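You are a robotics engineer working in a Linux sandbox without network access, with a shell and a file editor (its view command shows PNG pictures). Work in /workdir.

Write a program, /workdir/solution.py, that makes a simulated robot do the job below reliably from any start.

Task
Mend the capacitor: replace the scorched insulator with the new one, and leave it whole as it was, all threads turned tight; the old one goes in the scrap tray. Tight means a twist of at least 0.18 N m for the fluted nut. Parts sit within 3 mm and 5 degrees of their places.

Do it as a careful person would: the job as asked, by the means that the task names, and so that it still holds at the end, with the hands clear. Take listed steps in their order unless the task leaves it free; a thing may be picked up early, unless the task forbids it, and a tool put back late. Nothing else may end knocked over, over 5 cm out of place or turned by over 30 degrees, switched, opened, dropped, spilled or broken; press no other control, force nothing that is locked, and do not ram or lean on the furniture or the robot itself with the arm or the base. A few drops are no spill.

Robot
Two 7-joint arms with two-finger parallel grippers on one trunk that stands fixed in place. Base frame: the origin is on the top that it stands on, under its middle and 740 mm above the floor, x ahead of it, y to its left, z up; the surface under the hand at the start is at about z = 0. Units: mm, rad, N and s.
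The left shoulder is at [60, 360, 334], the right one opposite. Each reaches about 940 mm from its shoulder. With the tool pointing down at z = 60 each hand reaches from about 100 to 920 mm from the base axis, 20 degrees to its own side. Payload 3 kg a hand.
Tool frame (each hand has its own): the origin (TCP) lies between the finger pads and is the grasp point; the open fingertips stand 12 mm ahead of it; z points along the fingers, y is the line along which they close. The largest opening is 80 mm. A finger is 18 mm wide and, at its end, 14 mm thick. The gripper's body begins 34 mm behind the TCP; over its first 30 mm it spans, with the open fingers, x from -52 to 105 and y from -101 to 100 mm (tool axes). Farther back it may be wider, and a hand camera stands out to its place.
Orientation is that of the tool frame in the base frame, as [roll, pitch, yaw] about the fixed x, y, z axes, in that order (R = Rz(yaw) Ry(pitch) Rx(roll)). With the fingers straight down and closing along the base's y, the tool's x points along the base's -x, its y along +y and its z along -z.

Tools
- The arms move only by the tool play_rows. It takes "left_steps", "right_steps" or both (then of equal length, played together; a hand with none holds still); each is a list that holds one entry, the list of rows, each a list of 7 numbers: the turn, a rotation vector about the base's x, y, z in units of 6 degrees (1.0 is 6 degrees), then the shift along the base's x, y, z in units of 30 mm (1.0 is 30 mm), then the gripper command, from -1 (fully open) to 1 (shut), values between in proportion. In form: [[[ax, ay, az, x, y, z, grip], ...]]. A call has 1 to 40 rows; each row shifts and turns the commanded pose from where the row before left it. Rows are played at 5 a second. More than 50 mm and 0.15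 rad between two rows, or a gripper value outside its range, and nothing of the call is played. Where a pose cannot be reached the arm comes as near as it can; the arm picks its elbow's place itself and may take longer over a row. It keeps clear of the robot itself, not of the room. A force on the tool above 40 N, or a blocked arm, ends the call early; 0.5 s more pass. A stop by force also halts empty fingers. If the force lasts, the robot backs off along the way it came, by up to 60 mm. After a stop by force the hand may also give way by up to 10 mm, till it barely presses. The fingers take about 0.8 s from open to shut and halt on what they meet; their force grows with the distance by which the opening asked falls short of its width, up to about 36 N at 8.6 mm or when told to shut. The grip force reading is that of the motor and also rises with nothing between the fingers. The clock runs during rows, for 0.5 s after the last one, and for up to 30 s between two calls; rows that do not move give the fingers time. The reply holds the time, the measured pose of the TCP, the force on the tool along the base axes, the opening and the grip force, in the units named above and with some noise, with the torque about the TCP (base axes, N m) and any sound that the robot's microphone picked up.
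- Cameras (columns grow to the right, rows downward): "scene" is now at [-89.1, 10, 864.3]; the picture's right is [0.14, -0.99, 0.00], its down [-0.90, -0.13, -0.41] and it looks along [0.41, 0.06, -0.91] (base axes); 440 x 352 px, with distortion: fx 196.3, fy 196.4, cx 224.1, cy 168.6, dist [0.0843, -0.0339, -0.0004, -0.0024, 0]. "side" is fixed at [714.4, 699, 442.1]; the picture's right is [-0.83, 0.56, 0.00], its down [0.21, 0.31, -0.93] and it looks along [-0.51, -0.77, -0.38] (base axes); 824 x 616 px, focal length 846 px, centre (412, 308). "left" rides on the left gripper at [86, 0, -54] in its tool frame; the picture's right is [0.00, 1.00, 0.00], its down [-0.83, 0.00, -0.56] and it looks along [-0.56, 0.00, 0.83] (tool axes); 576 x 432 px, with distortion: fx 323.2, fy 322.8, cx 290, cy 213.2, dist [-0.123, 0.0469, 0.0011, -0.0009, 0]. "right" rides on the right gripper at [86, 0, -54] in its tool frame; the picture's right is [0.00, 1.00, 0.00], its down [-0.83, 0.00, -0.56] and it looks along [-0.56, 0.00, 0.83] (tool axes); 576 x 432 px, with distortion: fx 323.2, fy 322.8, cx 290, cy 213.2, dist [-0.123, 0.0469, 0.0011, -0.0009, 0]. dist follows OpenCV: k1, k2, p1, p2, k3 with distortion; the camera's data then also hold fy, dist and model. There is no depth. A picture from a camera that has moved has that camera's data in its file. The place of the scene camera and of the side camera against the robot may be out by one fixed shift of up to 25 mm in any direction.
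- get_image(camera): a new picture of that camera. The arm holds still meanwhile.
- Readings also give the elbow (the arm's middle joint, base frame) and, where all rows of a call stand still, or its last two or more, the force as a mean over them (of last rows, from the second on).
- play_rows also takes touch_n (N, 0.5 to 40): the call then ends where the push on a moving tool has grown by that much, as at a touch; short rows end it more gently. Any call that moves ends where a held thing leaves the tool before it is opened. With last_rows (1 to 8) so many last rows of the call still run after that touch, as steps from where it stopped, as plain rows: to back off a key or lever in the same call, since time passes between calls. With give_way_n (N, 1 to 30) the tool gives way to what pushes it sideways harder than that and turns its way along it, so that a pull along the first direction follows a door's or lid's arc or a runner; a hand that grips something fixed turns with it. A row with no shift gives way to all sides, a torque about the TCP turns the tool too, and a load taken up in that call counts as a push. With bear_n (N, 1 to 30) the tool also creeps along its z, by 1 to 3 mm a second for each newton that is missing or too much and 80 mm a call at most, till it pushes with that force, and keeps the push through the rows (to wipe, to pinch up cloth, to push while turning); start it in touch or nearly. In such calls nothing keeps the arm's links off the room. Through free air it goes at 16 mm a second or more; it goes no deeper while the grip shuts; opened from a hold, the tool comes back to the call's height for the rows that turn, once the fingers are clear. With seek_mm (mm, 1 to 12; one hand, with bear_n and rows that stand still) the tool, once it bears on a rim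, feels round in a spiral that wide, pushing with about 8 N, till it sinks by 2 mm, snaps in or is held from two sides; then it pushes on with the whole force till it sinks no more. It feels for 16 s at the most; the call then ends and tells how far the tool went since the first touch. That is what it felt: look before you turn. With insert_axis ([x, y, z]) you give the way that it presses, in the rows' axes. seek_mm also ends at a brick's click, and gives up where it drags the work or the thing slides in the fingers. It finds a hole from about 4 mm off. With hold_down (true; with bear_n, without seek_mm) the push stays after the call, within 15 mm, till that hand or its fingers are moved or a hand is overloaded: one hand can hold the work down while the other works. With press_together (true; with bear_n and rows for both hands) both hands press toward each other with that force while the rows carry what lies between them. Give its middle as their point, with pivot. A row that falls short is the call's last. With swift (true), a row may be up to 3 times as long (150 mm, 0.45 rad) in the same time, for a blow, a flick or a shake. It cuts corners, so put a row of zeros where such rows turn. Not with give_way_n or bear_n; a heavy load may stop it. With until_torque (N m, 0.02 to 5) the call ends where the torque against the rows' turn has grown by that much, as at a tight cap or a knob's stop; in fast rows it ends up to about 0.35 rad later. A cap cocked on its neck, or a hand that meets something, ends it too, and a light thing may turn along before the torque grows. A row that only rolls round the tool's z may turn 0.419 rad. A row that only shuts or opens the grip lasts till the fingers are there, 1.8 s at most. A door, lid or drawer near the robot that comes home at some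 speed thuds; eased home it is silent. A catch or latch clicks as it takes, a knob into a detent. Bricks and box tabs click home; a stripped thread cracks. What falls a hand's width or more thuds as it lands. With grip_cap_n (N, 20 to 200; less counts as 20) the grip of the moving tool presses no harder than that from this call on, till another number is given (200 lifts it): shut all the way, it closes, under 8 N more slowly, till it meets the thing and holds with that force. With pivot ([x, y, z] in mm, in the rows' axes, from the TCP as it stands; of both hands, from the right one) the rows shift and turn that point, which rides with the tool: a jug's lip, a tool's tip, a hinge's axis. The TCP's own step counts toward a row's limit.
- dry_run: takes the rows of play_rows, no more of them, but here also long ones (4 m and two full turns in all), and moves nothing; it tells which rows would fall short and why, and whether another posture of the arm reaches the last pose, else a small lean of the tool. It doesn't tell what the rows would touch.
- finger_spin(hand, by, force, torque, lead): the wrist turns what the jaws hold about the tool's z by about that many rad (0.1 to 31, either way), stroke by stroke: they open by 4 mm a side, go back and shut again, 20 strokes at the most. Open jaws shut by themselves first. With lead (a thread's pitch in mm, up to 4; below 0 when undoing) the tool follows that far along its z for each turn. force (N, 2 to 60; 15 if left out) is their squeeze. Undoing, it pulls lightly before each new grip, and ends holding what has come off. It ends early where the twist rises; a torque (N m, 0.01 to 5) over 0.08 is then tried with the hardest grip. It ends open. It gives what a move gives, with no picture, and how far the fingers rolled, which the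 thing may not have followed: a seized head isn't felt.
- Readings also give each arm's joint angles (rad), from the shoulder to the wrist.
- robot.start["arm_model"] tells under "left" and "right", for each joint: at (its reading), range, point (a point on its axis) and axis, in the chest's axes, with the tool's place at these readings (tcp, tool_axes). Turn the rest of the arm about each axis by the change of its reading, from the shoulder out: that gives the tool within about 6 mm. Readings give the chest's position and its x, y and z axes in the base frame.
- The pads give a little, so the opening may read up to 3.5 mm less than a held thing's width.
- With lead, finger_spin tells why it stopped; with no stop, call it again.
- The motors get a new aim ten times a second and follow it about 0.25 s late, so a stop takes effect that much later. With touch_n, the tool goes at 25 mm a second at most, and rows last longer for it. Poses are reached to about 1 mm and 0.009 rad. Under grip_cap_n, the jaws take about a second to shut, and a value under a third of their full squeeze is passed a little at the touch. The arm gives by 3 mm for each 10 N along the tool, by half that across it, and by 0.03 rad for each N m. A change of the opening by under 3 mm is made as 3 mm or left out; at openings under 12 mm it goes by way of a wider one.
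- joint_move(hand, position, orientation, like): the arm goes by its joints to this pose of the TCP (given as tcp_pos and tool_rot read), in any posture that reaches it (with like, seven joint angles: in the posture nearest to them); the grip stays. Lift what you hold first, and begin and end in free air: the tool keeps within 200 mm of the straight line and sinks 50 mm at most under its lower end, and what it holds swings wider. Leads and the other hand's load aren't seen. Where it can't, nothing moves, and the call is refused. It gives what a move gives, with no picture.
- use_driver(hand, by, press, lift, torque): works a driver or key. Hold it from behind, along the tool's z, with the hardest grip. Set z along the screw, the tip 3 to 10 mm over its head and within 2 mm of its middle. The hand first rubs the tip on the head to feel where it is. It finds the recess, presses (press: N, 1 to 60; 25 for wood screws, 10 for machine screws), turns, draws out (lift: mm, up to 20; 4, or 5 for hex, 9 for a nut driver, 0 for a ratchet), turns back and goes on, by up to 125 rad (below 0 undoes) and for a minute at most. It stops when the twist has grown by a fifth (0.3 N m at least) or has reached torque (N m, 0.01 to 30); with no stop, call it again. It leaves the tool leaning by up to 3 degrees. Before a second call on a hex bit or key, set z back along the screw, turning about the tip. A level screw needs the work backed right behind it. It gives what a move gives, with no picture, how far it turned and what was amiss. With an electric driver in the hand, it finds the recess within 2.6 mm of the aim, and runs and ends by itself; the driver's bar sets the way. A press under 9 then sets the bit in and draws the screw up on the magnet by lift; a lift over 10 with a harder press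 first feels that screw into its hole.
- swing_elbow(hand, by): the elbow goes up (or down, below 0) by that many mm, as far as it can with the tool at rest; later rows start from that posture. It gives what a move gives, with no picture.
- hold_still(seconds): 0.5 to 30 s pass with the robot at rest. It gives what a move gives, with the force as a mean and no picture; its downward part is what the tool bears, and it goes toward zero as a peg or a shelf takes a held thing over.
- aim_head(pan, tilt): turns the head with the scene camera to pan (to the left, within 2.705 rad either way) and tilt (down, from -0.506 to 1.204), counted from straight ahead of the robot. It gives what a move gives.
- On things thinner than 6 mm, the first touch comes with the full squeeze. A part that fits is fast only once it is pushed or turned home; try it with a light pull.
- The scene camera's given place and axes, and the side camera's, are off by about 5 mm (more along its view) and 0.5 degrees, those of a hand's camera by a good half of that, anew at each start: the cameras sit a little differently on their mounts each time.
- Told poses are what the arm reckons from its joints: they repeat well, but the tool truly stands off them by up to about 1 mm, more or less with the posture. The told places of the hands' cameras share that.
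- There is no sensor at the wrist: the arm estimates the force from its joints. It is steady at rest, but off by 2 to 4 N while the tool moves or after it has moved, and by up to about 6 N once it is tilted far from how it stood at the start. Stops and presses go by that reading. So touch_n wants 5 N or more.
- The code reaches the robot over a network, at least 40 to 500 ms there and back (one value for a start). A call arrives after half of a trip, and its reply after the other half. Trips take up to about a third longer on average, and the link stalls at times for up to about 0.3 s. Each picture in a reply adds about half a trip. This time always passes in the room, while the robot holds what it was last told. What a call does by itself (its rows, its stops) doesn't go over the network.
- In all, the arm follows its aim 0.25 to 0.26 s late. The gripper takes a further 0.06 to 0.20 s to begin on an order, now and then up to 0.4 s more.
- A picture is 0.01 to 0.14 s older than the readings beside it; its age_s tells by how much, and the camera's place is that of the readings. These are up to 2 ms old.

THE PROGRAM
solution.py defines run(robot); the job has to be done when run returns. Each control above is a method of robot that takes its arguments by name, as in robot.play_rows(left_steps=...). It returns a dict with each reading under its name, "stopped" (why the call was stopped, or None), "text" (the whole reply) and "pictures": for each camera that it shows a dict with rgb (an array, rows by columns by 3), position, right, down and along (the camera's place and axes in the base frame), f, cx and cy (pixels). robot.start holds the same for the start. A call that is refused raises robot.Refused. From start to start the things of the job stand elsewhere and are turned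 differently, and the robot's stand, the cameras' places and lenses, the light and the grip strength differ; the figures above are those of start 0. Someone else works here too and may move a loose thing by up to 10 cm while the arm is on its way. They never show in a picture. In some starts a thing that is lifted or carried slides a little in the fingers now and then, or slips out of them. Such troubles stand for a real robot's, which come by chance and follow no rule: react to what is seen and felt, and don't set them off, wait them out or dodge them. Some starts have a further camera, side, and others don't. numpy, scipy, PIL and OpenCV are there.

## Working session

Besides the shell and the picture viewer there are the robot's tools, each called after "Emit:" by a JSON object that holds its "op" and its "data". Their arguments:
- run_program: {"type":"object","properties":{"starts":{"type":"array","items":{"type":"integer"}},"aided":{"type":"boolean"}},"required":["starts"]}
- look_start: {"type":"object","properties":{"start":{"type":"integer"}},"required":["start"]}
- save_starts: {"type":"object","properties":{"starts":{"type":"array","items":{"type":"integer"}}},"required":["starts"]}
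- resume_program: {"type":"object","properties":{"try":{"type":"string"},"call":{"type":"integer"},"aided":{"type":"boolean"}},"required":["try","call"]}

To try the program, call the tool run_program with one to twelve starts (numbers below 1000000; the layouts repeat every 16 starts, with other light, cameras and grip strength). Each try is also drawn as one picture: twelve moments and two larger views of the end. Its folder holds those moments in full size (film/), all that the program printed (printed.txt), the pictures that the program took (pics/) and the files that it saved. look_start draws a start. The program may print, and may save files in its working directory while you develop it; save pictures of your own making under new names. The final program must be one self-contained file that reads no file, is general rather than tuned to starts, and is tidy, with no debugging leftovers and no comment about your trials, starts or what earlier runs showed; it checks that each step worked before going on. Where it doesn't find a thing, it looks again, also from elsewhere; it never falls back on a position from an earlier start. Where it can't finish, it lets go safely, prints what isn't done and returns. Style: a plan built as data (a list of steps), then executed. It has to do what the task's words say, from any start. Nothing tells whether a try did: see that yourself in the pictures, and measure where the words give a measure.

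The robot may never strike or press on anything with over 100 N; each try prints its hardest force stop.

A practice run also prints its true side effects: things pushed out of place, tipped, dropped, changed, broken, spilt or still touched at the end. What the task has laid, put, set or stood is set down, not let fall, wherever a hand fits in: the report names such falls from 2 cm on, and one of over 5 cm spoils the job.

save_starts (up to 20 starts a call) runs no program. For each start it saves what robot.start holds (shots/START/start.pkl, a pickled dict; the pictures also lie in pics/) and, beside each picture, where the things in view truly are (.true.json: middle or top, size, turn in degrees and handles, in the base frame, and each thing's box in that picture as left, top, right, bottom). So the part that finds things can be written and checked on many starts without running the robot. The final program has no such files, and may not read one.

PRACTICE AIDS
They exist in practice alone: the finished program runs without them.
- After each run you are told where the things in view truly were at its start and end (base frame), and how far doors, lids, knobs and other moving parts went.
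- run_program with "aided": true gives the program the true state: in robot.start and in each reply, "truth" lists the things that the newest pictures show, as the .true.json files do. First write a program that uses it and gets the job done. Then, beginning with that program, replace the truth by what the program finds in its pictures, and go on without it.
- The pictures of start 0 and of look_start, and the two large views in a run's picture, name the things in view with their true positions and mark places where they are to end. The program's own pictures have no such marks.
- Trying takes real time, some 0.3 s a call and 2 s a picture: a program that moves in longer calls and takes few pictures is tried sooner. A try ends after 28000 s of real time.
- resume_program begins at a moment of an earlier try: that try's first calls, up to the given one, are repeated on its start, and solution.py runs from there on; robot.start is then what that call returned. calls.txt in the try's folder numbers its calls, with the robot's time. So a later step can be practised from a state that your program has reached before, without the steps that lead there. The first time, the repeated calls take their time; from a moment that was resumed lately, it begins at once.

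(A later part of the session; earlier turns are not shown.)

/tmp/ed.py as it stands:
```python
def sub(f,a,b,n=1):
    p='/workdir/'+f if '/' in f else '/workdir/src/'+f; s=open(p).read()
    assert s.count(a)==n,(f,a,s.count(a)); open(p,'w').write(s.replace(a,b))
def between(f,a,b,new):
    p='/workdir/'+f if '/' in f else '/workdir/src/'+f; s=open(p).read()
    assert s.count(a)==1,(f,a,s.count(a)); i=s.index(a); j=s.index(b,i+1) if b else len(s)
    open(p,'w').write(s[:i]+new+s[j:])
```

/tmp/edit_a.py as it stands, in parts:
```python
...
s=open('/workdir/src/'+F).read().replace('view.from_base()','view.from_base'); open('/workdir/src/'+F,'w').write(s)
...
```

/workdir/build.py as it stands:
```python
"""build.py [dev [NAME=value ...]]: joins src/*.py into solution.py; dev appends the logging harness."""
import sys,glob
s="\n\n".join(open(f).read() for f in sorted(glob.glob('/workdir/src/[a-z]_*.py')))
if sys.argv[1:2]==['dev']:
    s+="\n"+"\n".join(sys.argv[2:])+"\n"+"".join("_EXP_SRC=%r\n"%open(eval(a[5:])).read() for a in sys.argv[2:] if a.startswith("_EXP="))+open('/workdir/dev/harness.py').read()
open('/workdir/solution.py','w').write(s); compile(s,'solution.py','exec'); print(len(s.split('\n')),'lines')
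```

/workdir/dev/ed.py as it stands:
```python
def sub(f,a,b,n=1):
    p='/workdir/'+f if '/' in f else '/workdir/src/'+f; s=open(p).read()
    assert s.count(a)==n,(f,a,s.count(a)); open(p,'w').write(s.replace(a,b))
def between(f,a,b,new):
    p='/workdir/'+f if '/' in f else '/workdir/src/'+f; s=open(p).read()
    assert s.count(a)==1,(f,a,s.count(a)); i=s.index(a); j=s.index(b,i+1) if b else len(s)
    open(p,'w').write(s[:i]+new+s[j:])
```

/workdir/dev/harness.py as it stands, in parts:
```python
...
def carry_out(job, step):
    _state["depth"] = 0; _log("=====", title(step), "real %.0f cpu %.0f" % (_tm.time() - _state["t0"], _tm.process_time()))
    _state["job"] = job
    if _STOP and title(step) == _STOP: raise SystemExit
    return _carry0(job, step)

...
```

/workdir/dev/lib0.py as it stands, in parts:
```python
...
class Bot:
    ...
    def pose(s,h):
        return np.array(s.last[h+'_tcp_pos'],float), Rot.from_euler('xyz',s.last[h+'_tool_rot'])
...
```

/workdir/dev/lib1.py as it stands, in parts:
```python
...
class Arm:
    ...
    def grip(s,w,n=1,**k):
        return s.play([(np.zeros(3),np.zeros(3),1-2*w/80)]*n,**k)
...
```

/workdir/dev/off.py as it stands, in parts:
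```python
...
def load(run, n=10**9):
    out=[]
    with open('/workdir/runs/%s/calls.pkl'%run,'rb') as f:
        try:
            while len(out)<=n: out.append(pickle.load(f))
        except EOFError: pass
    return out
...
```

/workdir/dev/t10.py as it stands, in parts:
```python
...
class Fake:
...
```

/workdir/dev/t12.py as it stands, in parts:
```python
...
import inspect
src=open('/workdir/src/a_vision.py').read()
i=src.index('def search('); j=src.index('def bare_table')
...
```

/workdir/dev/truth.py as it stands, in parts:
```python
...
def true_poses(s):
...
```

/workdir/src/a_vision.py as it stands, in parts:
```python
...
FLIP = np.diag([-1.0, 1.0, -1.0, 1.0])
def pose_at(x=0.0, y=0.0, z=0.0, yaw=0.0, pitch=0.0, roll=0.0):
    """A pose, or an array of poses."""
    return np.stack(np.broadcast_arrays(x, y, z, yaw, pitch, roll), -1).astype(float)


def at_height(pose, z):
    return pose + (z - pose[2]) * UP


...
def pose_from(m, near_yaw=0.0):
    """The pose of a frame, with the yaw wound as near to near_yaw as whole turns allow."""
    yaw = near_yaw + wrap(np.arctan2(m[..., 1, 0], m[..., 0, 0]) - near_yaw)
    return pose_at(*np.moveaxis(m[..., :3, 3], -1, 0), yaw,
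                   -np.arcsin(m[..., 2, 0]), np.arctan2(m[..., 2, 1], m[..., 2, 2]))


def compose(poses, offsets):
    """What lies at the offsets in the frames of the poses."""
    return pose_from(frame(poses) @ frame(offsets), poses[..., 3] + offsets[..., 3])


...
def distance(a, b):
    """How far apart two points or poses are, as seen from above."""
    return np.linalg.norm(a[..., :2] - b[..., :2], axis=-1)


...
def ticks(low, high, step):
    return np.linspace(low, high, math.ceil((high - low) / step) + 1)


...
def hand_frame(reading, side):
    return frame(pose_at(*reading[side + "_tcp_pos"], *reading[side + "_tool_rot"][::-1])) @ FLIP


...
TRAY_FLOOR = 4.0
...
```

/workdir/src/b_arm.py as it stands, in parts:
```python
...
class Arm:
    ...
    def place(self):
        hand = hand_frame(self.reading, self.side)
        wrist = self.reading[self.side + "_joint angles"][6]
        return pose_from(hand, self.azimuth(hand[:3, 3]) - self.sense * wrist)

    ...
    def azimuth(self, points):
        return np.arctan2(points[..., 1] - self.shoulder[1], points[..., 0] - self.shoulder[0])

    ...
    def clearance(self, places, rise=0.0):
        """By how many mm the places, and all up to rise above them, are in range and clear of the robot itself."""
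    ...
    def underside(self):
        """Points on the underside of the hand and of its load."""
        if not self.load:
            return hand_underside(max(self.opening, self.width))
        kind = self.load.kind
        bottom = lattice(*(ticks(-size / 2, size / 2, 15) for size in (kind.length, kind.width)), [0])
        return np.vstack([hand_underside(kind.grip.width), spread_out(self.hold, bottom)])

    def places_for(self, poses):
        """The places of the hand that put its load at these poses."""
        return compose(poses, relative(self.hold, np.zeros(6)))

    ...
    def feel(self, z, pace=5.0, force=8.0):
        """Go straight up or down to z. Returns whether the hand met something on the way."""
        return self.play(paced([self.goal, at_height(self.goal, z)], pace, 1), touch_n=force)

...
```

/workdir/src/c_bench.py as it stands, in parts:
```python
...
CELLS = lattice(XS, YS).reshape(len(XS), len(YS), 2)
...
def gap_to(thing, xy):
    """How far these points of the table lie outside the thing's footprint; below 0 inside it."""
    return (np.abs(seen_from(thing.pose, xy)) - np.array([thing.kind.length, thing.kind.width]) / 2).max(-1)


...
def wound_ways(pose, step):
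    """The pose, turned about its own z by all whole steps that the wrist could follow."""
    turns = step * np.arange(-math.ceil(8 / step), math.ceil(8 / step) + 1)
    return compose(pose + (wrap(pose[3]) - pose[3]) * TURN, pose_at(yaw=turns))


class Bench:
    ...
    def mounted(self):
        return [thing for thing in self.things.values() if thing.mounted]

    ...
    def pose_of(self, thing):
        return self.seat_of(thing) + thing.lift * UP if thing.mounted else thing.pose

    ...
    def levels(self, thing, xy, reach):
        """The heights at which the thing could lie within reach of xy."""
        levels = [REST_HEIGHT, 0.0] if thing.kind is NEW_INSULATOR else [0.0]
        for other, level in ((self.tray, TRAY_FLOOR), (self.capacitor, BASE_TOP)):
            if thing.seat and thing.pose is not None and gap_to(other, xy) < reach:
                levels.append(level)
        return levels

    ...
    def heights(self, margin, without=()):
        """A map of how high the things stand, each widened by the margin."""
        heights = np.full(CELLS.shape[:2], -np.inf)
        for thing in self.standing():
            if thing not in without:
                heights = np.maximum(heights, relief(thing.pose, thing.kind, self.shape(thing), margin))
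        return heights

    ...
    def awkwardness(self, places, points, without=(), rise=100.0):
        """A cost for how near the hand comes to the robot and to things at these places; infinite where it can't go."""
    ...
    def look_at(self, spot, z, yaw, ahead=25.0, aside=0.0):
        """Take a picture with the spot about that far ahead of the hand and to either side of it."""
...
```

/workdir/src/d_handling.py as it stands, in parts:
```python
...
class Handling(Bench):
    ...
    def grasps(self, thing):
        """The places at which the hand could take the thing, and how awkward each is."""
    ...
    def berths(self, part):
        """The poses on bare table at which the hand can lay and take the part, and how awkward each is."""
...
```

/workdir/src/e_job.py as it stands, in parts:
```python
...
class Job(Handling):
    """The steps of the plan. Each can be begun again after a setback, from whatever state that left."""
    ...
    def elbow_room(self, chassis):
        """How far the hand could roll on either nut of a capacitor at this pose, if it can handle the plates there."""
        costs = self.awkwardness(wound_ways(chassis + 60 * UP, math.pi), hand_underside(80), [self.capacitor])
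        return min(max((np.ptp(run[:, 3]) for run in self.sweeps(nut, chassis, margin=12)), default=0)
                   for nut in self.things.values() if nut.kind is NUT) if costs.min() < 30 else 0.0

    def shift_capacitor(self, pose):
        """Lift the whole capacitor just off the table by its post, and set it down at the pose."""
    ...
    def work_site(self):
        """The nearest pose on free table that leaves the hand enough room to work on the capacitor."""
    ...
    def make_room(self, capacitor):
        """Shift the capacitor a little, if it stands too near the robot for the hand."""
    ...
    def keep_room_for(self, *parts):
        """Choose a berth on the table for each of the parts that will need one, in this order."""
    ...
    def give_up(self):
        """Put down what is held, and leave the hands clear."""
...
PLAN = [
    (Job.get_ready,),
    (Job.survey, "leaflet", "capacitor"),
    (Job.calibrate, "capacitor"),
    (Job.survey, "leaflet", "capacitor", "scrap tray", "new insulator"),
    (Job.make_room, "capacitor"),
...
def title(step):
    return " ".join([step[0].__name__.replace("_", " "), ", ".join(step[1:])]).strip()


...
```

```bash
cd /workdir; cat > /tmp/e.py <<'EOF'
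exec(open('/workdir/dev/ed.py').read())
sub('c_bench.py','''            if thing.seat and thing.pose is not None and gap_to(other, xy) < reach:''','''            if thing.seat and thing.pose is not None and other.pose is not None and gap_to(other, xy) < reach:''')
EOF
python3 /tmp/e.py; ls dev/*.pkl; cat > dev/t13.py <<'EOF'
"""Offline planning on all layouts."""
exec(open('/workdir/dev/t10.py').read().split("if __name__")[0])
TR={2:(310,-110,-2.0),11:(300,-65,-1.9)}
def bench(s):
    f=f'/workdir/dev/bench{s}.pkl'
    if os.path.exists(f):
        d=pickle.load(open(f,'rb')); job=Job(Fake(d['start'])); job.bare=d['bare']
        for n,p in d['poses'].items(): job.things[n].pose=p
    else:
        job=Job(Fake(pickle.load(open(f'/workdir/shots/{s}/start.pkl','rb')))); T=true_poses(s)
        for n,p in T.items(): job.things[n].pose=pose_at(*p)
        if job.tray.pose is None: job.tray.pose=pose_at(*TR[s][:2],0,TR[s][2])
        job.bare=(CELLS[...,0]>30)&(CELLS[...,0]<680)&(np.abs(CELLS[...,1])<420)&(distance(CELLS,np.array([60,360]))>110)&(distance(CELLS,np.array([60,-360]))>110)&(distance(CELLS,np.zeros(2))>70)&~((np.abs(CELLS-[240,400])<[25,70]).all(-1))&np.isinf(job.heights(8))
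    job.arm.doubt=1.0
    return job
def f(p): return 'None' if p is None else '[%.0f %.0f %.2f%s]'%(p[0],p[1],p[3],' lean %.2f'%p[4] if abs(p[4])>.01 else '')
def one(s):
    job=bench(s); t0=time.time(); o=['%2d'%s]
    try:
        o.append('room %.1f'%job.elbow_room(job.capacitor.pose))
        site=job.work_site(); o.append('shift %s -> %.1f (%.0fs)'%(np.round((site-job.capacitor.pose)[:2]),job.elbow_room(site),time.time()-t0))
        if distance(site,job.capacitor.pose)>1:
            def fake_approach(thing,grasps):
                p,c=grasps(thing); o.append('capgrasp %.0f'%c.min()); raise StopIteration
            job.approach=fake_approach
            try: job.shift_capacitor(site)
            except StopIteration: pass
        job.capacitor.pose=site; job.work_site=lambda: site; job.make_room(job.capacitor)
        names=("terminal plate", "clamp bridge", "new insulator", "first nut", "second nut")
        job.survey=lambda: None
        t0=time.time(); job.keep_room_for(*[job.things[n] for n in names]); o.append('(%.0fs)'%(time.time()-t0))
        p,c=job.grasps(job.things['new insulator']); o.append('ins %.0f %s'%(c.min(),f(p[c.argmin()])))
        o.append('mounted '+' '.join('%.0f'%job.grasps(t)[1].min() for t in job.mounted()))
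        o.append('\n     berths '+' '.join('%s %.0f'%(f(job.things[n].berth),job.berths(job.things[n])[1].min(initial=1e9)) for n in names))
        th=job.things['scorched insulator']; th.mounted=False; job.arm.load=th; job.arm.hold=pose_at(0,0,-6.7)
        ways, slides = wound_ways(at_height(job.tray.pose, TRAY_FLOOR), math.pi), ticks(-22, 22, 4)
        places = job.arm.places_for(compose(ways[:, None], pose_at(slides)).reshape(-1, 6))
        costs = np.tile(np.abs(slides), len(ways)) + job.awkwardness(places, job.arm.underside(), [job.tray])
        o.append('tray %.0f'%costs.min())
    except Setback as e: o.append('SETBACK %s'%e)
    return ' '.join(o)
if __name__=='__main__':
    from multiprocessing import Pool
    with Pool(2) as P:
        for o in P.imap(one,[int(a) for a in sys.argv[1:]] or range(16)): print(o,flush=True)
EOF
time python3 dev/t13.py
```

```text
dev/bench1.pkl
dev/bench10.pkl
dev/bench11.pkl
dev/bench12.pkl
dev/bench13.pkl
dev/bench15.pkl
dev/bench3.pkl
dev/bench4.pkl
dev/bench5.pkl
dev/bench6.pkl
dev/bench8.pkl
dev/mount0.pkl
 0 room 5.1 shift [0. 0.] -> 5.1 (0s) (1s) ins 0 [202 -71 1.75] mounted 0 0 0 0 0 
     berths [152 100 3.34] 36 [464 -284 1.76] 72 None 77 [248 40 0.35] 40 [356 268 3.49] 57 tray 2
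 1 room 5.2 shift [0. 0.] -> 5.2 (0s) (1s) ins 6 [238 -96 1.20] mounted 0 0 0 0 0 
     berths [332 76 3.37] 28 [332 268 3.52] 32 None 87 [188 4 2.80] 28 [320 184 3.87] 30 tray 2
 2 room 5.2 shift [0. 0.] -> 5.2 (0s) (1s) ins 101 [127 -63 1.83] mounted 0 0 0 0 0 
     berths [356 280 3.10] 28 [200 28 2.80] 30 [440 -188 1.60] 61 [152 100 1.37] 45 [92 172 2.30] 60 tray 2
 3 room 2.0 shift [36.  0.] -> 5.2 (1s) capgrasp 0 (1s) ins 16 [191 -78 1.95] mounted 0 0 0 0 0 
     berths [500 -116 1.68] 58 [56 160 1.97] 59 None 79 [260 -20 2.61] 48 [596 -92 2.43] 69 tray 2
 4 room 5.2 shift [0. 0.] -> 5.2 (0s) (1s) ins 0 [243 -62 1.26] mounted 0 0 0 0 0 
     berths [140 124 4.16] 40 [176 28 0.89] 59 None 66 [356 28 1.70] 38 [320 -56 2.83] 54 tray 2
 5 room 5.1 shift [0. 0.] -> 5.1 (0s) (1s) ins 0 [249 -94 1.35] mounted 0 0 0 0 0 
     berths [356 -116 1.47] 52 [440 -308 2.49] 78 None 173 [164 -44 2.04] 53 [56 136 0.40] 57 tray 2
 6 room 0.0 shift [ 48. -36.] -> 4.9 (3s) capgrasp 0 (1s) ins 0 [251 -47 1.54] mounted 0 0 0 0 0 
     berths [116 160 1.86] 44 [572 -8 1.78] 56 None 76 [188 64 2.85] 31 [332 -68 3.18] 46 tray 2
 7 room 1.7 shift [ 12. -24.] -> 5.2 (1s) capgrasp 0 (1s) ins 0 [344 -193 -1.08] mounted 0 0 0 0 0 
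     berths [320 256 2.74] 36 [224 -68 1.06] 57 None 74 [260 196 3.19] 59 [320 340 1.61] 68 tray 2
 8 room 5.2 shift [0. 0.] -> 5.2 (0s) (1s) ins 172 [108 -139 1.19 lean 0.50] mounted 0 0 0 0 0 
     berths [116 136 4.21] 50 [332 268 1.95] 54 [572 -224 1.83] 64 [200 -8 0.80] 34 [284 -80 1.68] 38 tray 2
 9 room 2.0 shift [  0. -24.] -> 5.1 (1s) capgrasp 0 (1s) ins 18 [251 -116 1.54] mounted 0 0 0 0 0 
     berths [296 124 1.90] 38 [284 256 3.19] 37 None 71 [272 28 3.43] 42 [236 148 3.20] 56 tray 2
10 room 1.5 shift [ 36. -12.] -> 5.0 (2s) capgrasp 0 (1s) ins 31 [125 -13 1.73] mounted 0 0 0 0 0 
     berths [260 -8 1.45] 36 [92 172 1.12] 57 None 67 [356 220 3.06] 42 [188 40 3.23] 42 tray 82
11 room 0.0 shift [24.  0.] -> 4.6 (1s) capgrasp 0 (1s) ins 13 [154 -12 1.63] mounted 23 22 22 0 0 
     berths [368 148 1.81] 49 [68 160 1.95] 61 None 80 [236 100 1.60] 34 [224 40 3.15] 64 tray 2
12 room 1.7 shift [ 24. -24.] -> 5.2 (1s) capgrasp 0 (1s) ins 50 [252 -29 1.67] mounted 0 0 0 0 0 
     berths [68 160 1.95] 53 [368 136 0.62] 55 [488 -272 1.38] 80 [176 -8 3.22] 49 [356 232 2.68] 54 tray 2
13 room 5.2 shift [0. 0.] -> 5.2 (0s) (1s) ins 0 [232 -81 1.55] mounted 0 0 0 0 0 
     berths [152 160 1.40] 36 [524 -152 1.21] 57 None 70 [332 -8 2.09] 41 [332 304 4.32] 44 tray 2
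14 room 2.4 shift [12.  0.] -> 5.1 (1s) capgrasp 0 (1s) ins 0 [228 -48 1.64] mounted 0 0 0 0 0 
     berths [320 124 -0.10] 49 [152 124 -0.19] 49 None 69 [260 76 1.14] 51 [380 208 2.24] 61 tray 2
15 room 0.0 shift [ 12. -48.] -> 5.2 (1s) capgrasp 19 (1s) ins 26 [175 -77 1.77] mounted 26 26 25 0 0 
     berths [272 76 3.08] 39 [308 280 2.77] 62 None 70 [236 -8 3.46] 38 [296 172 3.12] 42 tray 2
real	0m22.995s
user	0m43.600s
sys	0m0.725s
```

```bash
cd /workdir; python3 build.py dev
```

```text
1908 lines
```

Emit:
{"op": "run_program", "data": {"starts": [8,6], "aided": true}}

```text
start 8: the program ran to its end; ended at 4 s after 2 calls; force stops 0; side effects: none; picture: runs/022_start8/film.png
truly, at the start (base frame, mm): capacitor chassis middle [283.0, 87.0, 46.0], turned -67.0 degrees; stand-off middle [264.0, 133.0, 28.0], turned -67.0 degrees; stand-off middle [302.0, 41.0, 28.0], turned -67.0 degrees; new insulator middle [110.0, -142.0, 25.0], turned -111.0 degrees; terminal plate middle [283.0, 87.0, 72.0], turned -67.0 degrees; clamp bridge middle [283.0, 87.0, 64.0], turned -67.0 degrees; fluted nut middle [264.0, 133.0, 76.0], turned -67.0 degrees; fluted nut middle [302.0, 41.0, 76.0], turned -67.0 degrees; scorched insulator middle [283.0, 87.0, 50.0], turned -67.0 degrees; scrap top [397.0, -231.0, 4.0], turned -109.0 degrees; leaflet middle [531.0, 149.0, 133.0], turned -91.0 degrees; scrap tray middle [397.0, -231.0, 18.0], turned -109.0 degrees; plate rest middle [240.0, 300.0, 11.0], turned -90.0 degrees; spares carton middle [650.0, 550.0, 85.0], turned -93.0 degrees
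truly, at the end (base frame, mm): capacitor chassis middle [283.0, 87.0, 46.0], turned -67.0 degrees; stand-off middle [264.0, 133.0, 28.0], turned -67.0 degrees; stand-off middle [302.0, 41.0, 28.0], turned -67.0 degrees; new insulator middle [110.0, -142.0, 25.0], turned -111.0 degrees; terminal plate middle [283.0, 87.0, 72.0], turned -67.0 degrees; clamp bridge middle [283.0, 87.0, 64.0], turned -67.0 degrees; fluted nut middle [264.0, 133.0, 76.0], turned -67.0 degrees; fluted nut middle [302.0, 41.0, 76.0], turned -67.0 degrees; scorched insulator middle [283.0, 87.0, 50.0], turned -67.0 degrees; scrap top [397.0, -231.0, 4.0], turned -109.0 degrees; leaflet middle [531.0, 149.0, 133.0], turned -91.0 degrees; spares carton middle [650.0, 550.0, 85.0], turned -93.0 degrees; scrap tray middle [397.0, -231.0, 18.0], turned -109.0 degrees; plate rest middle [240.0, 300.0, 11.0], turned -90.0 degrees
ry_out(job, step):
           ~~~~~~~~~^^^^^^^^^^^
  File "solution.py", line 1886, in carry_out
    return _carry0(job, step)
  File "solution.py", line 1727, in carry_out
    action(job, *(job.things[name] for name in names))
    ~~~~~~^^^^^^^^^^^^^^^^^^^^^^^^^^^^^^^^^^^^^^^^^^^^
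  File "solution.py", line 1506, in get_ready
    arm.follow(*arm.curve(arm.goal, pose_at(*spot, PARKING_HEIGHT, PARKING_AZIMUTH)))
                ~~~~~~~~~^^^^^^^^^^^^^^^^^^^^^^^^^^^^^^^^^^^^^^^^^^^^^^^^^^^^^^^^^^^
  File "solution.py", line 703, in curve
    return pose_at(*self.shoulder[:2, None] + radius * heading(azimuth), z, *angles)
                                                       ~~~~~~~^^^^^^^^^
  File "solution.py", line 88, in heading
    return np.array([math.cos(angle), math.sin(angle)])
                     ~~~~~~~~^^^^^^^
TypeError: only length-1 arrays can be converted to Python scalars

calls 2 clock 4 real 2

start 6: the program ran to its end; ended at 4 s after 2 calls; force stops 0; side effects: none; picture: runs/022_start6/film.png
truly, at the start (base frame, mm): capacitor chassis middle [223.0, 245.0, 46.0], turned -70.0 degrees; stand-off middle [206.0, 291.0, 28.0], turned -70.0 degrees; stand-off middle [241.0, 198.0, 28.0], turned -70.0 degrees; new insulator middle [251.0, -47.0, 25.0], turned -92.0 degrees; terminal plate middle [223.0, 245.0, 72.0], turned -70.0 degrees; clamp bridge middle [223.0, 245.0, 64.0], turned -70.0 degrees; fluted nut middle [206.0, 291.0, 76.0], turned -70.0 degrees; fluted nut middle [241.0, 198.0, 76.0], turned -70.0 degrees; scorched insulator middle [223.0, 245.0, 50.0], turned -70.0 degrees; scrap top [433.0, -38.0, 4.0], turned -70.0 degrees; scrap tray middle [433.0, -38.0, 18.0], turned -70.0 degrees; leaflet middle [510.0, 359.0, 133.0], turned -95.0 degrees; plate rest middle [240.0, 500.0, 11.0], turned -90.0 degrees; insulator rest middle [251.0, -47.0, 11.0], turned -92.0 degrees; spares carton middle [650.0, 750.0, 85.0], turned -93.0 degrees
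truly, at the end (base frame, mm): capacitor chassis middle [223.0, 245.0, 46.0], turned -70.0 degrees; stand-off middle [206.0, 291.0, 28.0], turned -70.0 degrees; stand-off middle [241.0, 198.0, 28.0], turned -70.0 degrees; new insulator middle [251.0, -47.0, 25.0], turned -92.0 degrees; terminal plate middle [223.0, 245.0, 72.0], turned -70.0 degrees; clamp bridge middle [223.0, 245.0, 64.0], turned -70.0 degrees; fluted nut middle [206.0, 291.0, 76.0], turned -70.0 degrees; fluted nut middle [241.0, 198.0, 76.0], turned -70.0 degrees; scorched insulator middle [223.0, 245.0, 50.0], turned -70.0 degrees; scrap top [433.0, -38.0, 4.0], turned -70.0 degrees; scrap tray middle [433.0, -38.0, 18.0], turned -70.0 degrees; leaflet middle [510.0, 359.0, 133.0], turned -95.0 degrees; plate rest middle [240.0, 500.0, 11.0], turned -90.0 degrees; spares carton middle [650.0, 750.0, 85.0], turned -93.0 degrees
ry_out(job, step):
           ~~~~~~~~~^^^^^^^^^^^
  File "solution.py", line 1886, in carry_out
    return _carry0(job, step)
  File "solution.py", line 1727, in carry_out
    action(job, *(job.things[name] for name in names))
    ~~~~~~^^^^^^^^^^^^^^^^^^^^^^^^^^^^^^^^^^^^^^^^^^^^
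  File "solution.py", line 1506, in get_ready
    arm.follow(*arm.curve(arm.goal, pose_at(*spot, PARKING_HEIGHT, PARKING_AZIMUTH)))
                ~~~~~~~~~^^^^^^^^^^^^^^^^^^^^^^^^^^^^^^^^^^^^^^^^^^^^^^^^^^^^^^^^^^^
  File "solution.py", line 703, in curve
    return pose_at(*self.shoulder[:2, None] + radius * heading(azimuth), z, *angles)
                                                       ~~~~~~~^^^^^^^^^
  File "solution.py", line 88, in heading
    return np.array([math.cos(angle), math.sin(angle)])
                     ~~~~~~~~^^^^^^^
TypeError: only length-1 arrays can be converted to Python scalars

calls 2 clock 4 real 2
```

```bash
cd /workdir; cat > /tmp/e.py <<'EOF'
exec(open('/workdir/dev/ed.py').read())
sub('a_vision.py','return np.array([math.cos(angle), math.sin(angle)])','return np.array([np.cos(angle), np.sin(angle)])')
EOF
python3 /tmp/e.py; cat > dev/mock.py <<'EOF'
"""Runs the whole plan on a kinematic mock robot with stubbed vision, to catch plain errors."""
exec(open('/workdir/dev/t13.py').read().split("def f(p)")[0])
import traceback
class Mock:
    class Refused(Exception): pass
    def __init__(s,start):
        s.start=start; s.r={k:v for k,v in start.items() if k!='pictures'}; s.n=0; s.rows=0; s.minclear=1e9
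        s.yaw={}
        for side in ('left','right'): s.yaw[side]=Arm(s,side).place[3]
    def dry_run(s,**k): s.n+=1; return dict(text='')
    def play_rows(s,**k):
        s.n+=1
        for side in ('left','right'):
            if side+'_steps' not in k: continue
            arm=s.job.arm if side=='right' else s.job.idle_arm
            rows=np.array(k[side+'_steps'][0]); assert 1<=len(rows)<=40 and np.isfinite(rows).all()
            s.rows+=len(rows)
            H=hand_frame(s.r,side)
            for r in rows:
                t=np.linalg.norm(r[:3])*math.radians(6); roll=np.abs(r[:2]).max()<0.02
                if np.linalg.norm(r[3:6])*30>50 or t>(0.419 if roll else 0.15): raise RuntimeError('row too long %s'%r)
                H[:3,:3]=Rotation.from_rotvec(r[:3]*6,degrees=True).as_matrix()@H[:3,:3]; H[:3,3]+=r[3:6]*30
                p=pose_from(H,s.yaw[side]); s.yaw[side]=p[3]
                if side=='right' and s.job.bare is not None: s.minclear=min(s.minclear,arm.clearance(p))
            s.r=dict(s.r); s.r[side+'_tcp_pos']=list(H[:3,3]); s.r[side+'_tool_rot']=list(pose_from(H@FLIP)[:2:-1])
            s.r[side+'_joint angles']=[0]*6+[arm.sense*(arm.azimuth(H[:3,3])-s.yaw[side])]
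            w=(1-rows[-1,6])*40
            if w<1 and side=='right':
                w=arm.load.kind.grip.width if arm.load else min((t for t in s.job.things.values() if t.kind.grip),key=lambda t:np.linalg.norm(s.job.pose_of(t)[:3]+[0,0,t.kind.grip.height]-H[:3,3])).kind.grip.width
            s.r[side+'_width']=w
        return dict(s.r,stopped=None,text='')
    def finger_spin(s,**k): s.r=dict(s.r,right_width=32); return dict(s.r,stopped=None,text='fingers rolled: 0.2 rose to the torque')
    def get_image(s,camera): s.n+=1; return dict(pictures={camera:s.start['pictures'][camera]})
def mock(s):
    known=bench(s); m=Mock(known.robot.start); job=m.job=Job(m)
    def recognise(thing,views,reach=130):
        if thing.pose is None: thing.pose=known.things[thing.name].pose.copy()
        thing.lost=False; return True
    job.recognise=recognise; job.check_hold=lambda v: True; job.in_place=lambda p,v: True
    job.measure_lift=lambda nut: None
    def cal(j,t): job.arm.doubt=1.0; [job.look_at(t.pose,z,turn,ahead=35) for z,turn in ((260, 0.0), (180, 1.5), (150, 3.0), (180, -1.5), (140, 0.0))]
    def td(z,early=7): job.arm.feel(z); return 0.0
    job.arm.touch_down=td
    globals()['bare_table']=lambda *a: known.bare
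    t0=time.time()
    try:
        for st in PLAN:
            if st[0] is Job.calibrate: cal(job,job.capacitor); continue
            if not carry_out(job,st): job.give_up(); return '%d FAILED %s'%(s,title(st))
    except Exception: return '%d %s'%(s,traceback.format_exc()[-700:])
    return '%d ok calls %d rows %d minclear %.0f cpu %.0f'%(s,m.n,m.rows,m.minclear,time.time()-t0)
if __name__=='__main__':
    from multiprocessing import Pool
    with Pool(2) as P:
        for o in P.imap(mock,[int(a) for a in sys.argv[1:]] or range(16)): print(o,flush=True)
EOF
time python3 dev/mock.py 8 6
```

```text
8 ok calls 526 rows 2284 minclear 17 cpu 10
6 ok calls 538 rows 2340 minclear 9 cpu 13
real	0m13.720s
user	0m23.906s
sys	0m0.326s
```

```bash
cd /workdir; time python3 dev/mock.py; python3 build.py dev
```

```text
0 ok calls 506 rows 2216 minclear 25 cpu 10
1 ok calls 506 rows 2168 minclear 21 cpu 10
2 ok calls 528 rows 2285 minclear 7 cpu 11
3 ok calls 538 rows 2371 minclear 14 cpu 12
4 ok calls 505 rows 2181 minclear 15 cpu 11
5 ok calls 505 rows 2250 minclear 9 cpu 10
6 ok calls 538 rows 2340 minclear 9 cpu 13
7 ok calls 537 rows 2327 minclear 12 cpu 12
8 ok calls 526 rows 2284 minclear 17 cpu 11
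9 ok calls 538 rows 2284 minclear 13 cpu 11
10 ok calls 537 rows 2293 minclear 4 cpu 13
11 ok calls 538 rows 2355 minclear 6 cpu 11
12 ok calls 538 rows 2304 minclear 8 cpu 12
13 ok calls 505 rows 2239 minclear 22 cpu 10
14 ok calls 539 rows 2312 minclear 11 cpu 11
15 ok calls 538 rows 2289 minclear 8 cpu 12
1908 lines
real	1m30.813s
user	2m57.857s
sys	0m1.096s
```

Emit:
{"op": "run_program", "data": {"starts": [8,6], "aided": true}}

```text
start 8: the program ran to its end; ended at 1399 s after 692 calls; force stops 0; side effects: none; picture: runs/023_start8/film.png
truly, at the start (base frame, mm): capacitor chassis middle [283.0, 87.0, 46.0], turned -67.0 degrees; stand-off middle [264.0, 133.0, 28.0], turned -67.0 degrees; stand-off middle [302.0, 41.0, 28.0], turned -67.0 degrees; new insulator middle [110.0, -142.0, 25.0], turned -111.0 degrees; terminal plate middle [283.0, 87.0, 72.0], turned -67.0 degrees; clamp bridge middle [283.0, 87.0, 64.0], turned -67.0 degrees; fluted nut middle [264.0, 133.0, 76.0], turned -67.0 degrees; fluted nut middle [302.0, 41.0, 76.0], turned -67.0 degrees; scorched insulator middle [283.0, 87.0, 50.0], turned -67.0 degrees; scrap top [397.0, -231.0, 4.0], turned -109.0 degrees; leaflet middle [531.0, 149.0, 133.0], turned -91.0 degrees; scrap tray middle [397.0, -231.0, 18.0], turned -109.0 degrees; plate rest middle [240.0, 300.0, 11.0], turned -90.0 degrees; spares carton middle [650.0, 550.0, 85.0], turned -93.0 degrees
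truly, at the end (base frame, mm): capacitor chassis middle [282.0, 86.0, 46.0], turned -67.0 degrees; stand-off middle [263.0, 132.0, 28.0], turned -67.0 degrees; stand-off middle [302.0, 40.0, 28.0], turned -67.0 degrees; new insulator middle [283.0, 87.0, 50.0], turned -68.0 degrees; terminal plate middle [283.0, 86.0, 72.0], turned -67.0 degrees; clamp bridge middle [282.0, 87.0, 64.0], turned -68.0 degrees; fluted nut middle [263.0, 132.0, 76.0], turned -118.0 degrees; fluted nut middle [302.0, 40.0, 76.0], turned -91.0 degrees; scorched insulator middle [395.0, -233.0, 7.0], turned -110.0 degrees; scrap top [397.0, -232.0, 4.0], turned -110.0 degrees; leaflet middle [531.0, 149.0, 133.0], turned -91.0 degrees; plate rest middle [240.0, 300.0, 11.0], turned -90.0 degrees; insulator rest middle [110.0, -142.0, 11.0], turned -111.0 degrees; scrap tray middle [397.0, -232.0, 18.0], turned -110.0 degrees
The capacitor is mended and the scorched insulator lies in the scrap tray.
calls 692 clock 1399 real 1707

start 6: the program ran to its end; ended at 969 s after 659 calls; force stops 0; side effects: none; picture: runs/023_start6/film.png
truly, at the start (base frame, mm): capacitor chassis middle [223.0, 245.0, 46.0], turned -70.0 degrees; stand-off middle [206.0, 291.0, 28.0], turned -70.0 degrees; stand-off middle [241.0, 198.0, 28.0], turned -70.0 degrees; new insulator middle [251.0, -47.0, 25.0], turned -92.0 degrees; terminal plate middle [223.0, 245.0, 72.0], turned -70.0 degrees; clamp bridge middle [223.0, 245.0, 64.0], turned -70.0 degrees; fluted nut middle [206.0, 291.0, 76.0], turned -70.0 degrees; fluted nut middle [241.0, 198.0, 76.0], turned -70.0 degrees; scorched insulator middle [223.0, 245.0, 50.0], turned -70.0 degrees; scrap top [433.0,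 -38.0, 4.0], turned -70.0 degrees; scrap tray middle [433.0, -38.0, 18.0], turned -70.0 degrees; leaflet middle [510.0, 359.0, 133.0], turned -95.0 degrees; plate rest middle [240.0, 500.0, 11.0], turned -90.0 degrees; insulator rest middle [251.0, -47.0, 11.0], turned -92.0 degrees; spares carton middle [650.0, 750.0, 85.0], turned -93.0 degrees
truly, at the end (base frame, mm): capacitor chassis middle [227.0, 243.0, 46.0], turned -69.0 degrees; stand-off middle [209.0, 290.0, 28.0], turned -69.0 degrees; stand-off middle [244.0, 197.0, 28.0], turned -69.0 degrees; new insulator middle [227.0, 243.0, 50.0], turned -69.0 degrees; terminal plate middle [227.0, 243.0, 72.0], turned -69.0 degrees; clamp bridge middle [227.0, 244.0, 64.0], turned -69.0 degrees; fluted nut middle [209.0, 290.0, 76.0], turned -115.0 degrees; fluted nut middle [244.0, 197.0, 76.0], turned -26.0 degrees; scorched insulator middle [435.0, -38.0, 7.0], turned -69.0 degrees; scrap top [434.0, -37.0, 4.0], turned -70.0 degrees; leaflet middle [510.0, 359.0, 133.0], turned -95.0 degrees; insulator rest middle [251.0, -47.0, 11.0], turned -92.0 degrees; plate rest middle [240.0, 500.0, 11.0], turned -90.0 degrees; scrap tray middle [434.0, -37.0, 18.0], turned -70.0 degrees
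The capacitor is mended and the scorched insulator lies in the scrap tray.
calls 659 clock 968 real 1363
```

```bash
cd /workdir; grep -h "=====" runs/023_start8/log.txt | cut -c1-110; for r in 023_start8 023_start6; do echo $r; grep -E "SETBACK|REFUSED|UNEXP|NOTE|dry:|PLAY_ROWS|hunt|JOINT" runs/$r/log.txt | cut -c1-260 | head -30; done
```

```text
   0    0.0 ===== get ready real 0 cpu 0
   3   12.7 ===== survey leaflet, capacitor real 5 cpu 0
  20   37.3 ===== calibrate capacitor real 25 cpu 5
  41   75.8 ===== survey leaflet, capacitor, scrap tray, new insulator real 50 cpu 9
  57   98.4 ===== make room capacitor real 68 cpu 13
  57   98.4 ===== keep room for terminal plate, clamp bridge, new insulator, first nut, second nut real 68 cpu
  57   98.4 ===== take off first nut real 69 cpu 14
 134  261.3 ===== take off second nut real 267 cpu 16
 212  416.6 ===== take off clamp bridge real 561 cpu 19
 238  462.9 ===== take off terminal plate real 597 cpu 20
 263  507.9 ===== scrap scorched insulator real 631 cpu 21
 298  565.0 ===== put on new insulator real 681 cpu 22
 352  662.5 ===== put on terminal plate real 753 cpu 25
 386  716.0 ===== put on clamp bridge real 799 cpu 27
 419  767.7 ===== put on first nut real 848 cpu 28
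 449  816.2 ===== screw tight first nut real 891 cpu 30
 532 1005.6 ===== put on second nut real 1200 cpu 32
 563 1057.0 ===== screw tight second nut real 1249 cpu 34
 683 1383.5 ===== put back capacitor real 1699 cpu 38
 683 1383.5 ===== inspect capacitor real 1699 cpu 38
 690 1394.9 ===== withdraw real 1706 cpu 38
023_start8
   7   20.9  JOINT_MOVE {'hand': 'right', 'position': [309.21308235993536, 122.11067207345388, 400.0], 'like': [1.0937829055020611, -0.061, 0.0, 1.955, 0.0, 1.243, 1.693782905502061], 'orientation': [3.141592653589793, -0.0, 2.5415926535897935]} [] [309.2, 122
  36   69.3  JOINT_MOVE {'hand': 'right', 'position': [248.2417109989765, 71.74154288268673, 180.0], 'like': [1.1597507236898532, 0.023, 0.0, 2.494, 0.0, 0.625, 0.7597507236898533], 'orientation': [3.141592653589793, -0.0, -2.741592653589793]} [] [248.3, 71.6,
 129  250.8   JOINT_MOVE {'hand': 'right', 'position': [200.26853297569434, -8.280015140706654, 60.14341932423454], 'like': [1.190087150169458, 0.237, 0.0, 2.74, 0.0, 0.243, 0.3903909040255449], 'orientation': [-3.1415926324841825, -0.0066258233316398765, -2.3
 219  428.1  JOINT_MOVE {'hand': 'right', 'position': [281.9078344929105, 85.72083202657448, 167.96517571577238], 'like': [1.10895021977058, 0.152, 0.0, 2.398, 0.0, 0.637, -0.8482313273538558], 'orientation': [3.141592653589793, -0.0, -1.1844111064653573]} [] 
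 438  799.8   JOINT_MOVE {'hand': 'right', 'position': [194.33639247269332, 22.986337638017105, 150.0], 'like': [1.2335953605144556, -0.079, 0.0, 2.709, 0.0, 0.496, -0.7247080363710123], 'orientation': [3.141592653589793, -0.0, -1.1832892567043254]} [] [194.7,
 540 1019.8   JOINT_MOVE {'hand': 'right', 'position': [284.18652304188726, -79.23341445379862, 109.0], 'like': [0.8970267054615902, -0.058, 0.0, 2.854, 0.0, 0.33, -1.2405701937089177], 'orientation': [3.141592653589793, -0.0, -1.003995754419285]} [] [284.1, -
 689 1394.9 JOINT_MOVE {'hand': 'right', 'position': [294.69418847311823, 52.96029035175941, 170.0], 'like': [1.054074678866237, 0.08, 0.0, 2.48, 0.0, 0.607, -0.8975944192189538], 'orientation': [3.141592653589793, -0.0, -1.1899235555046026]} [] [295.4, 53.4, 
023_start6
  32   37.0  dry: right hand would fall short: row 8, 9, 10, 11, 12, 13, 14, 15, 16, 17, 18, 19, 20, 21, 22, 23, 24, 25, 26, 27, 28, 29, 30, 31, 32 (row 8: the arm would meet the other arm; short by 3.0 mm and 0.14 rad; no clear posture reaches the
  33   37.0  dry: right hand would fall short: row 8, 9, 10, 11, 12, 13, 14, 15, 16, 17, 18, 19, 20, 21, 22, 23, 24, 25, 26, 27, 28, 29, 30, 31, 32 (row 8: the arm would meet the other arm; short by 3.0 mm and 0.105 rad; no clear posture reaches th
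  34   37.0  dry: right hand would fall short: row 15, 16, 17, 18, 19, 20, 21, 22, 23, 24, 25, 26, 27, 28, 29, 30, 31, 32, 33, 34 (row 15: the arm would meet the other arm; short by 1.0 mm and 0.105 rad; no clear posture reaches the last pose from 
  35   37.0  dry: right hand would fall short: row 23, 24, 25, 26, 27, 28, 29, 30, 31, 32, 33, 34 (row 23: the arm would meet the other arm; short by 5.0 mm and 0.175 rad; no clear posture reaches the last pose from here; it does with the tool turn
  36   37.0  dry: right hand would fall short: row 8, 9, 10, 11, 12, 13, 14, 15, 16, 17, 18, 19, 20, 21, 22, 23, 24, 25, 26, 27, 28, 29, 30, 31, 32 (row 8: the arm would meet the other arm; short by 2.0 mm and 0.087 rad; another posture of the arm 
  37   37.0  dry: right hand would fall short: row 17, 18, 19, 20, 21, 22, 23, 24, 25, 26, 27, 28, 29, 30, 31, 32, 33 (row 17: the arm would meet the other arm; short by 2.0 mm and 0.122 rad; another posture of the arm reaches the last pose)
  38   37.0  dry: right hand would fall short: row 8, 9, 10, 11, 12, 13, 14, 15, 16, 17, 18, 19, 20, 21, 22, 23, 24, 25, 26, 27, 28, 29, 30, 31, 32, 33, 34 (row 8: the arm would meet the other arm; short by 3.0 mm and 0.0 rad; another posture of th
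 164  227.3   JOINT_MOVE {'hand': 'right', 'position': [246.73986904083733, 255.4160901407563, 177.3845935457591], 'like': [1.275891967839818, 0.578, 0.0, 1.822, 0.0, 0.906, -1.5700367292962858], 'orientation': [3.141592653589793, -0.0, -0.29566395645368937]} 
 340  482.4   JOINT_MOVE {'hand': 'right', 'position': [176.4050705572239, 147.42670382752146, 150.0], 'like': [1.3449208674273332, 0.239, 0.0, 2.327, 0.0, 0.611, -0.5978994422958888], 'orientation': [3.141592653589793, -0.0, -1.1987723438665712]} [] [176.1, 1
 529  758.5   JOINT_MOVE {'hand': 'right', 'position': [332.4847720654286, -67.92879491743095, 109.0], 'like': [0.819711786476121, 0.073, 0.0, 2.728, 0.0, 0.368, -2.623698579952866], 'orientation': [3.141592653589793, -0.0, 0.3018177128391937]} [] [332.6, -68.
 637  938.8   JOINT_MOVE {'hand': 'right', 'position': [264.92444621281635, 208.67779968099532, 180.0], 'like': [1.2246175179008811, 0.449, 0.0, 1.991, 0.0, 0.824, -2.1222475684561153], 'orientation': [3.141592653589793, -0.0, 0.2052724327672033]} [] [264.6, 2
```

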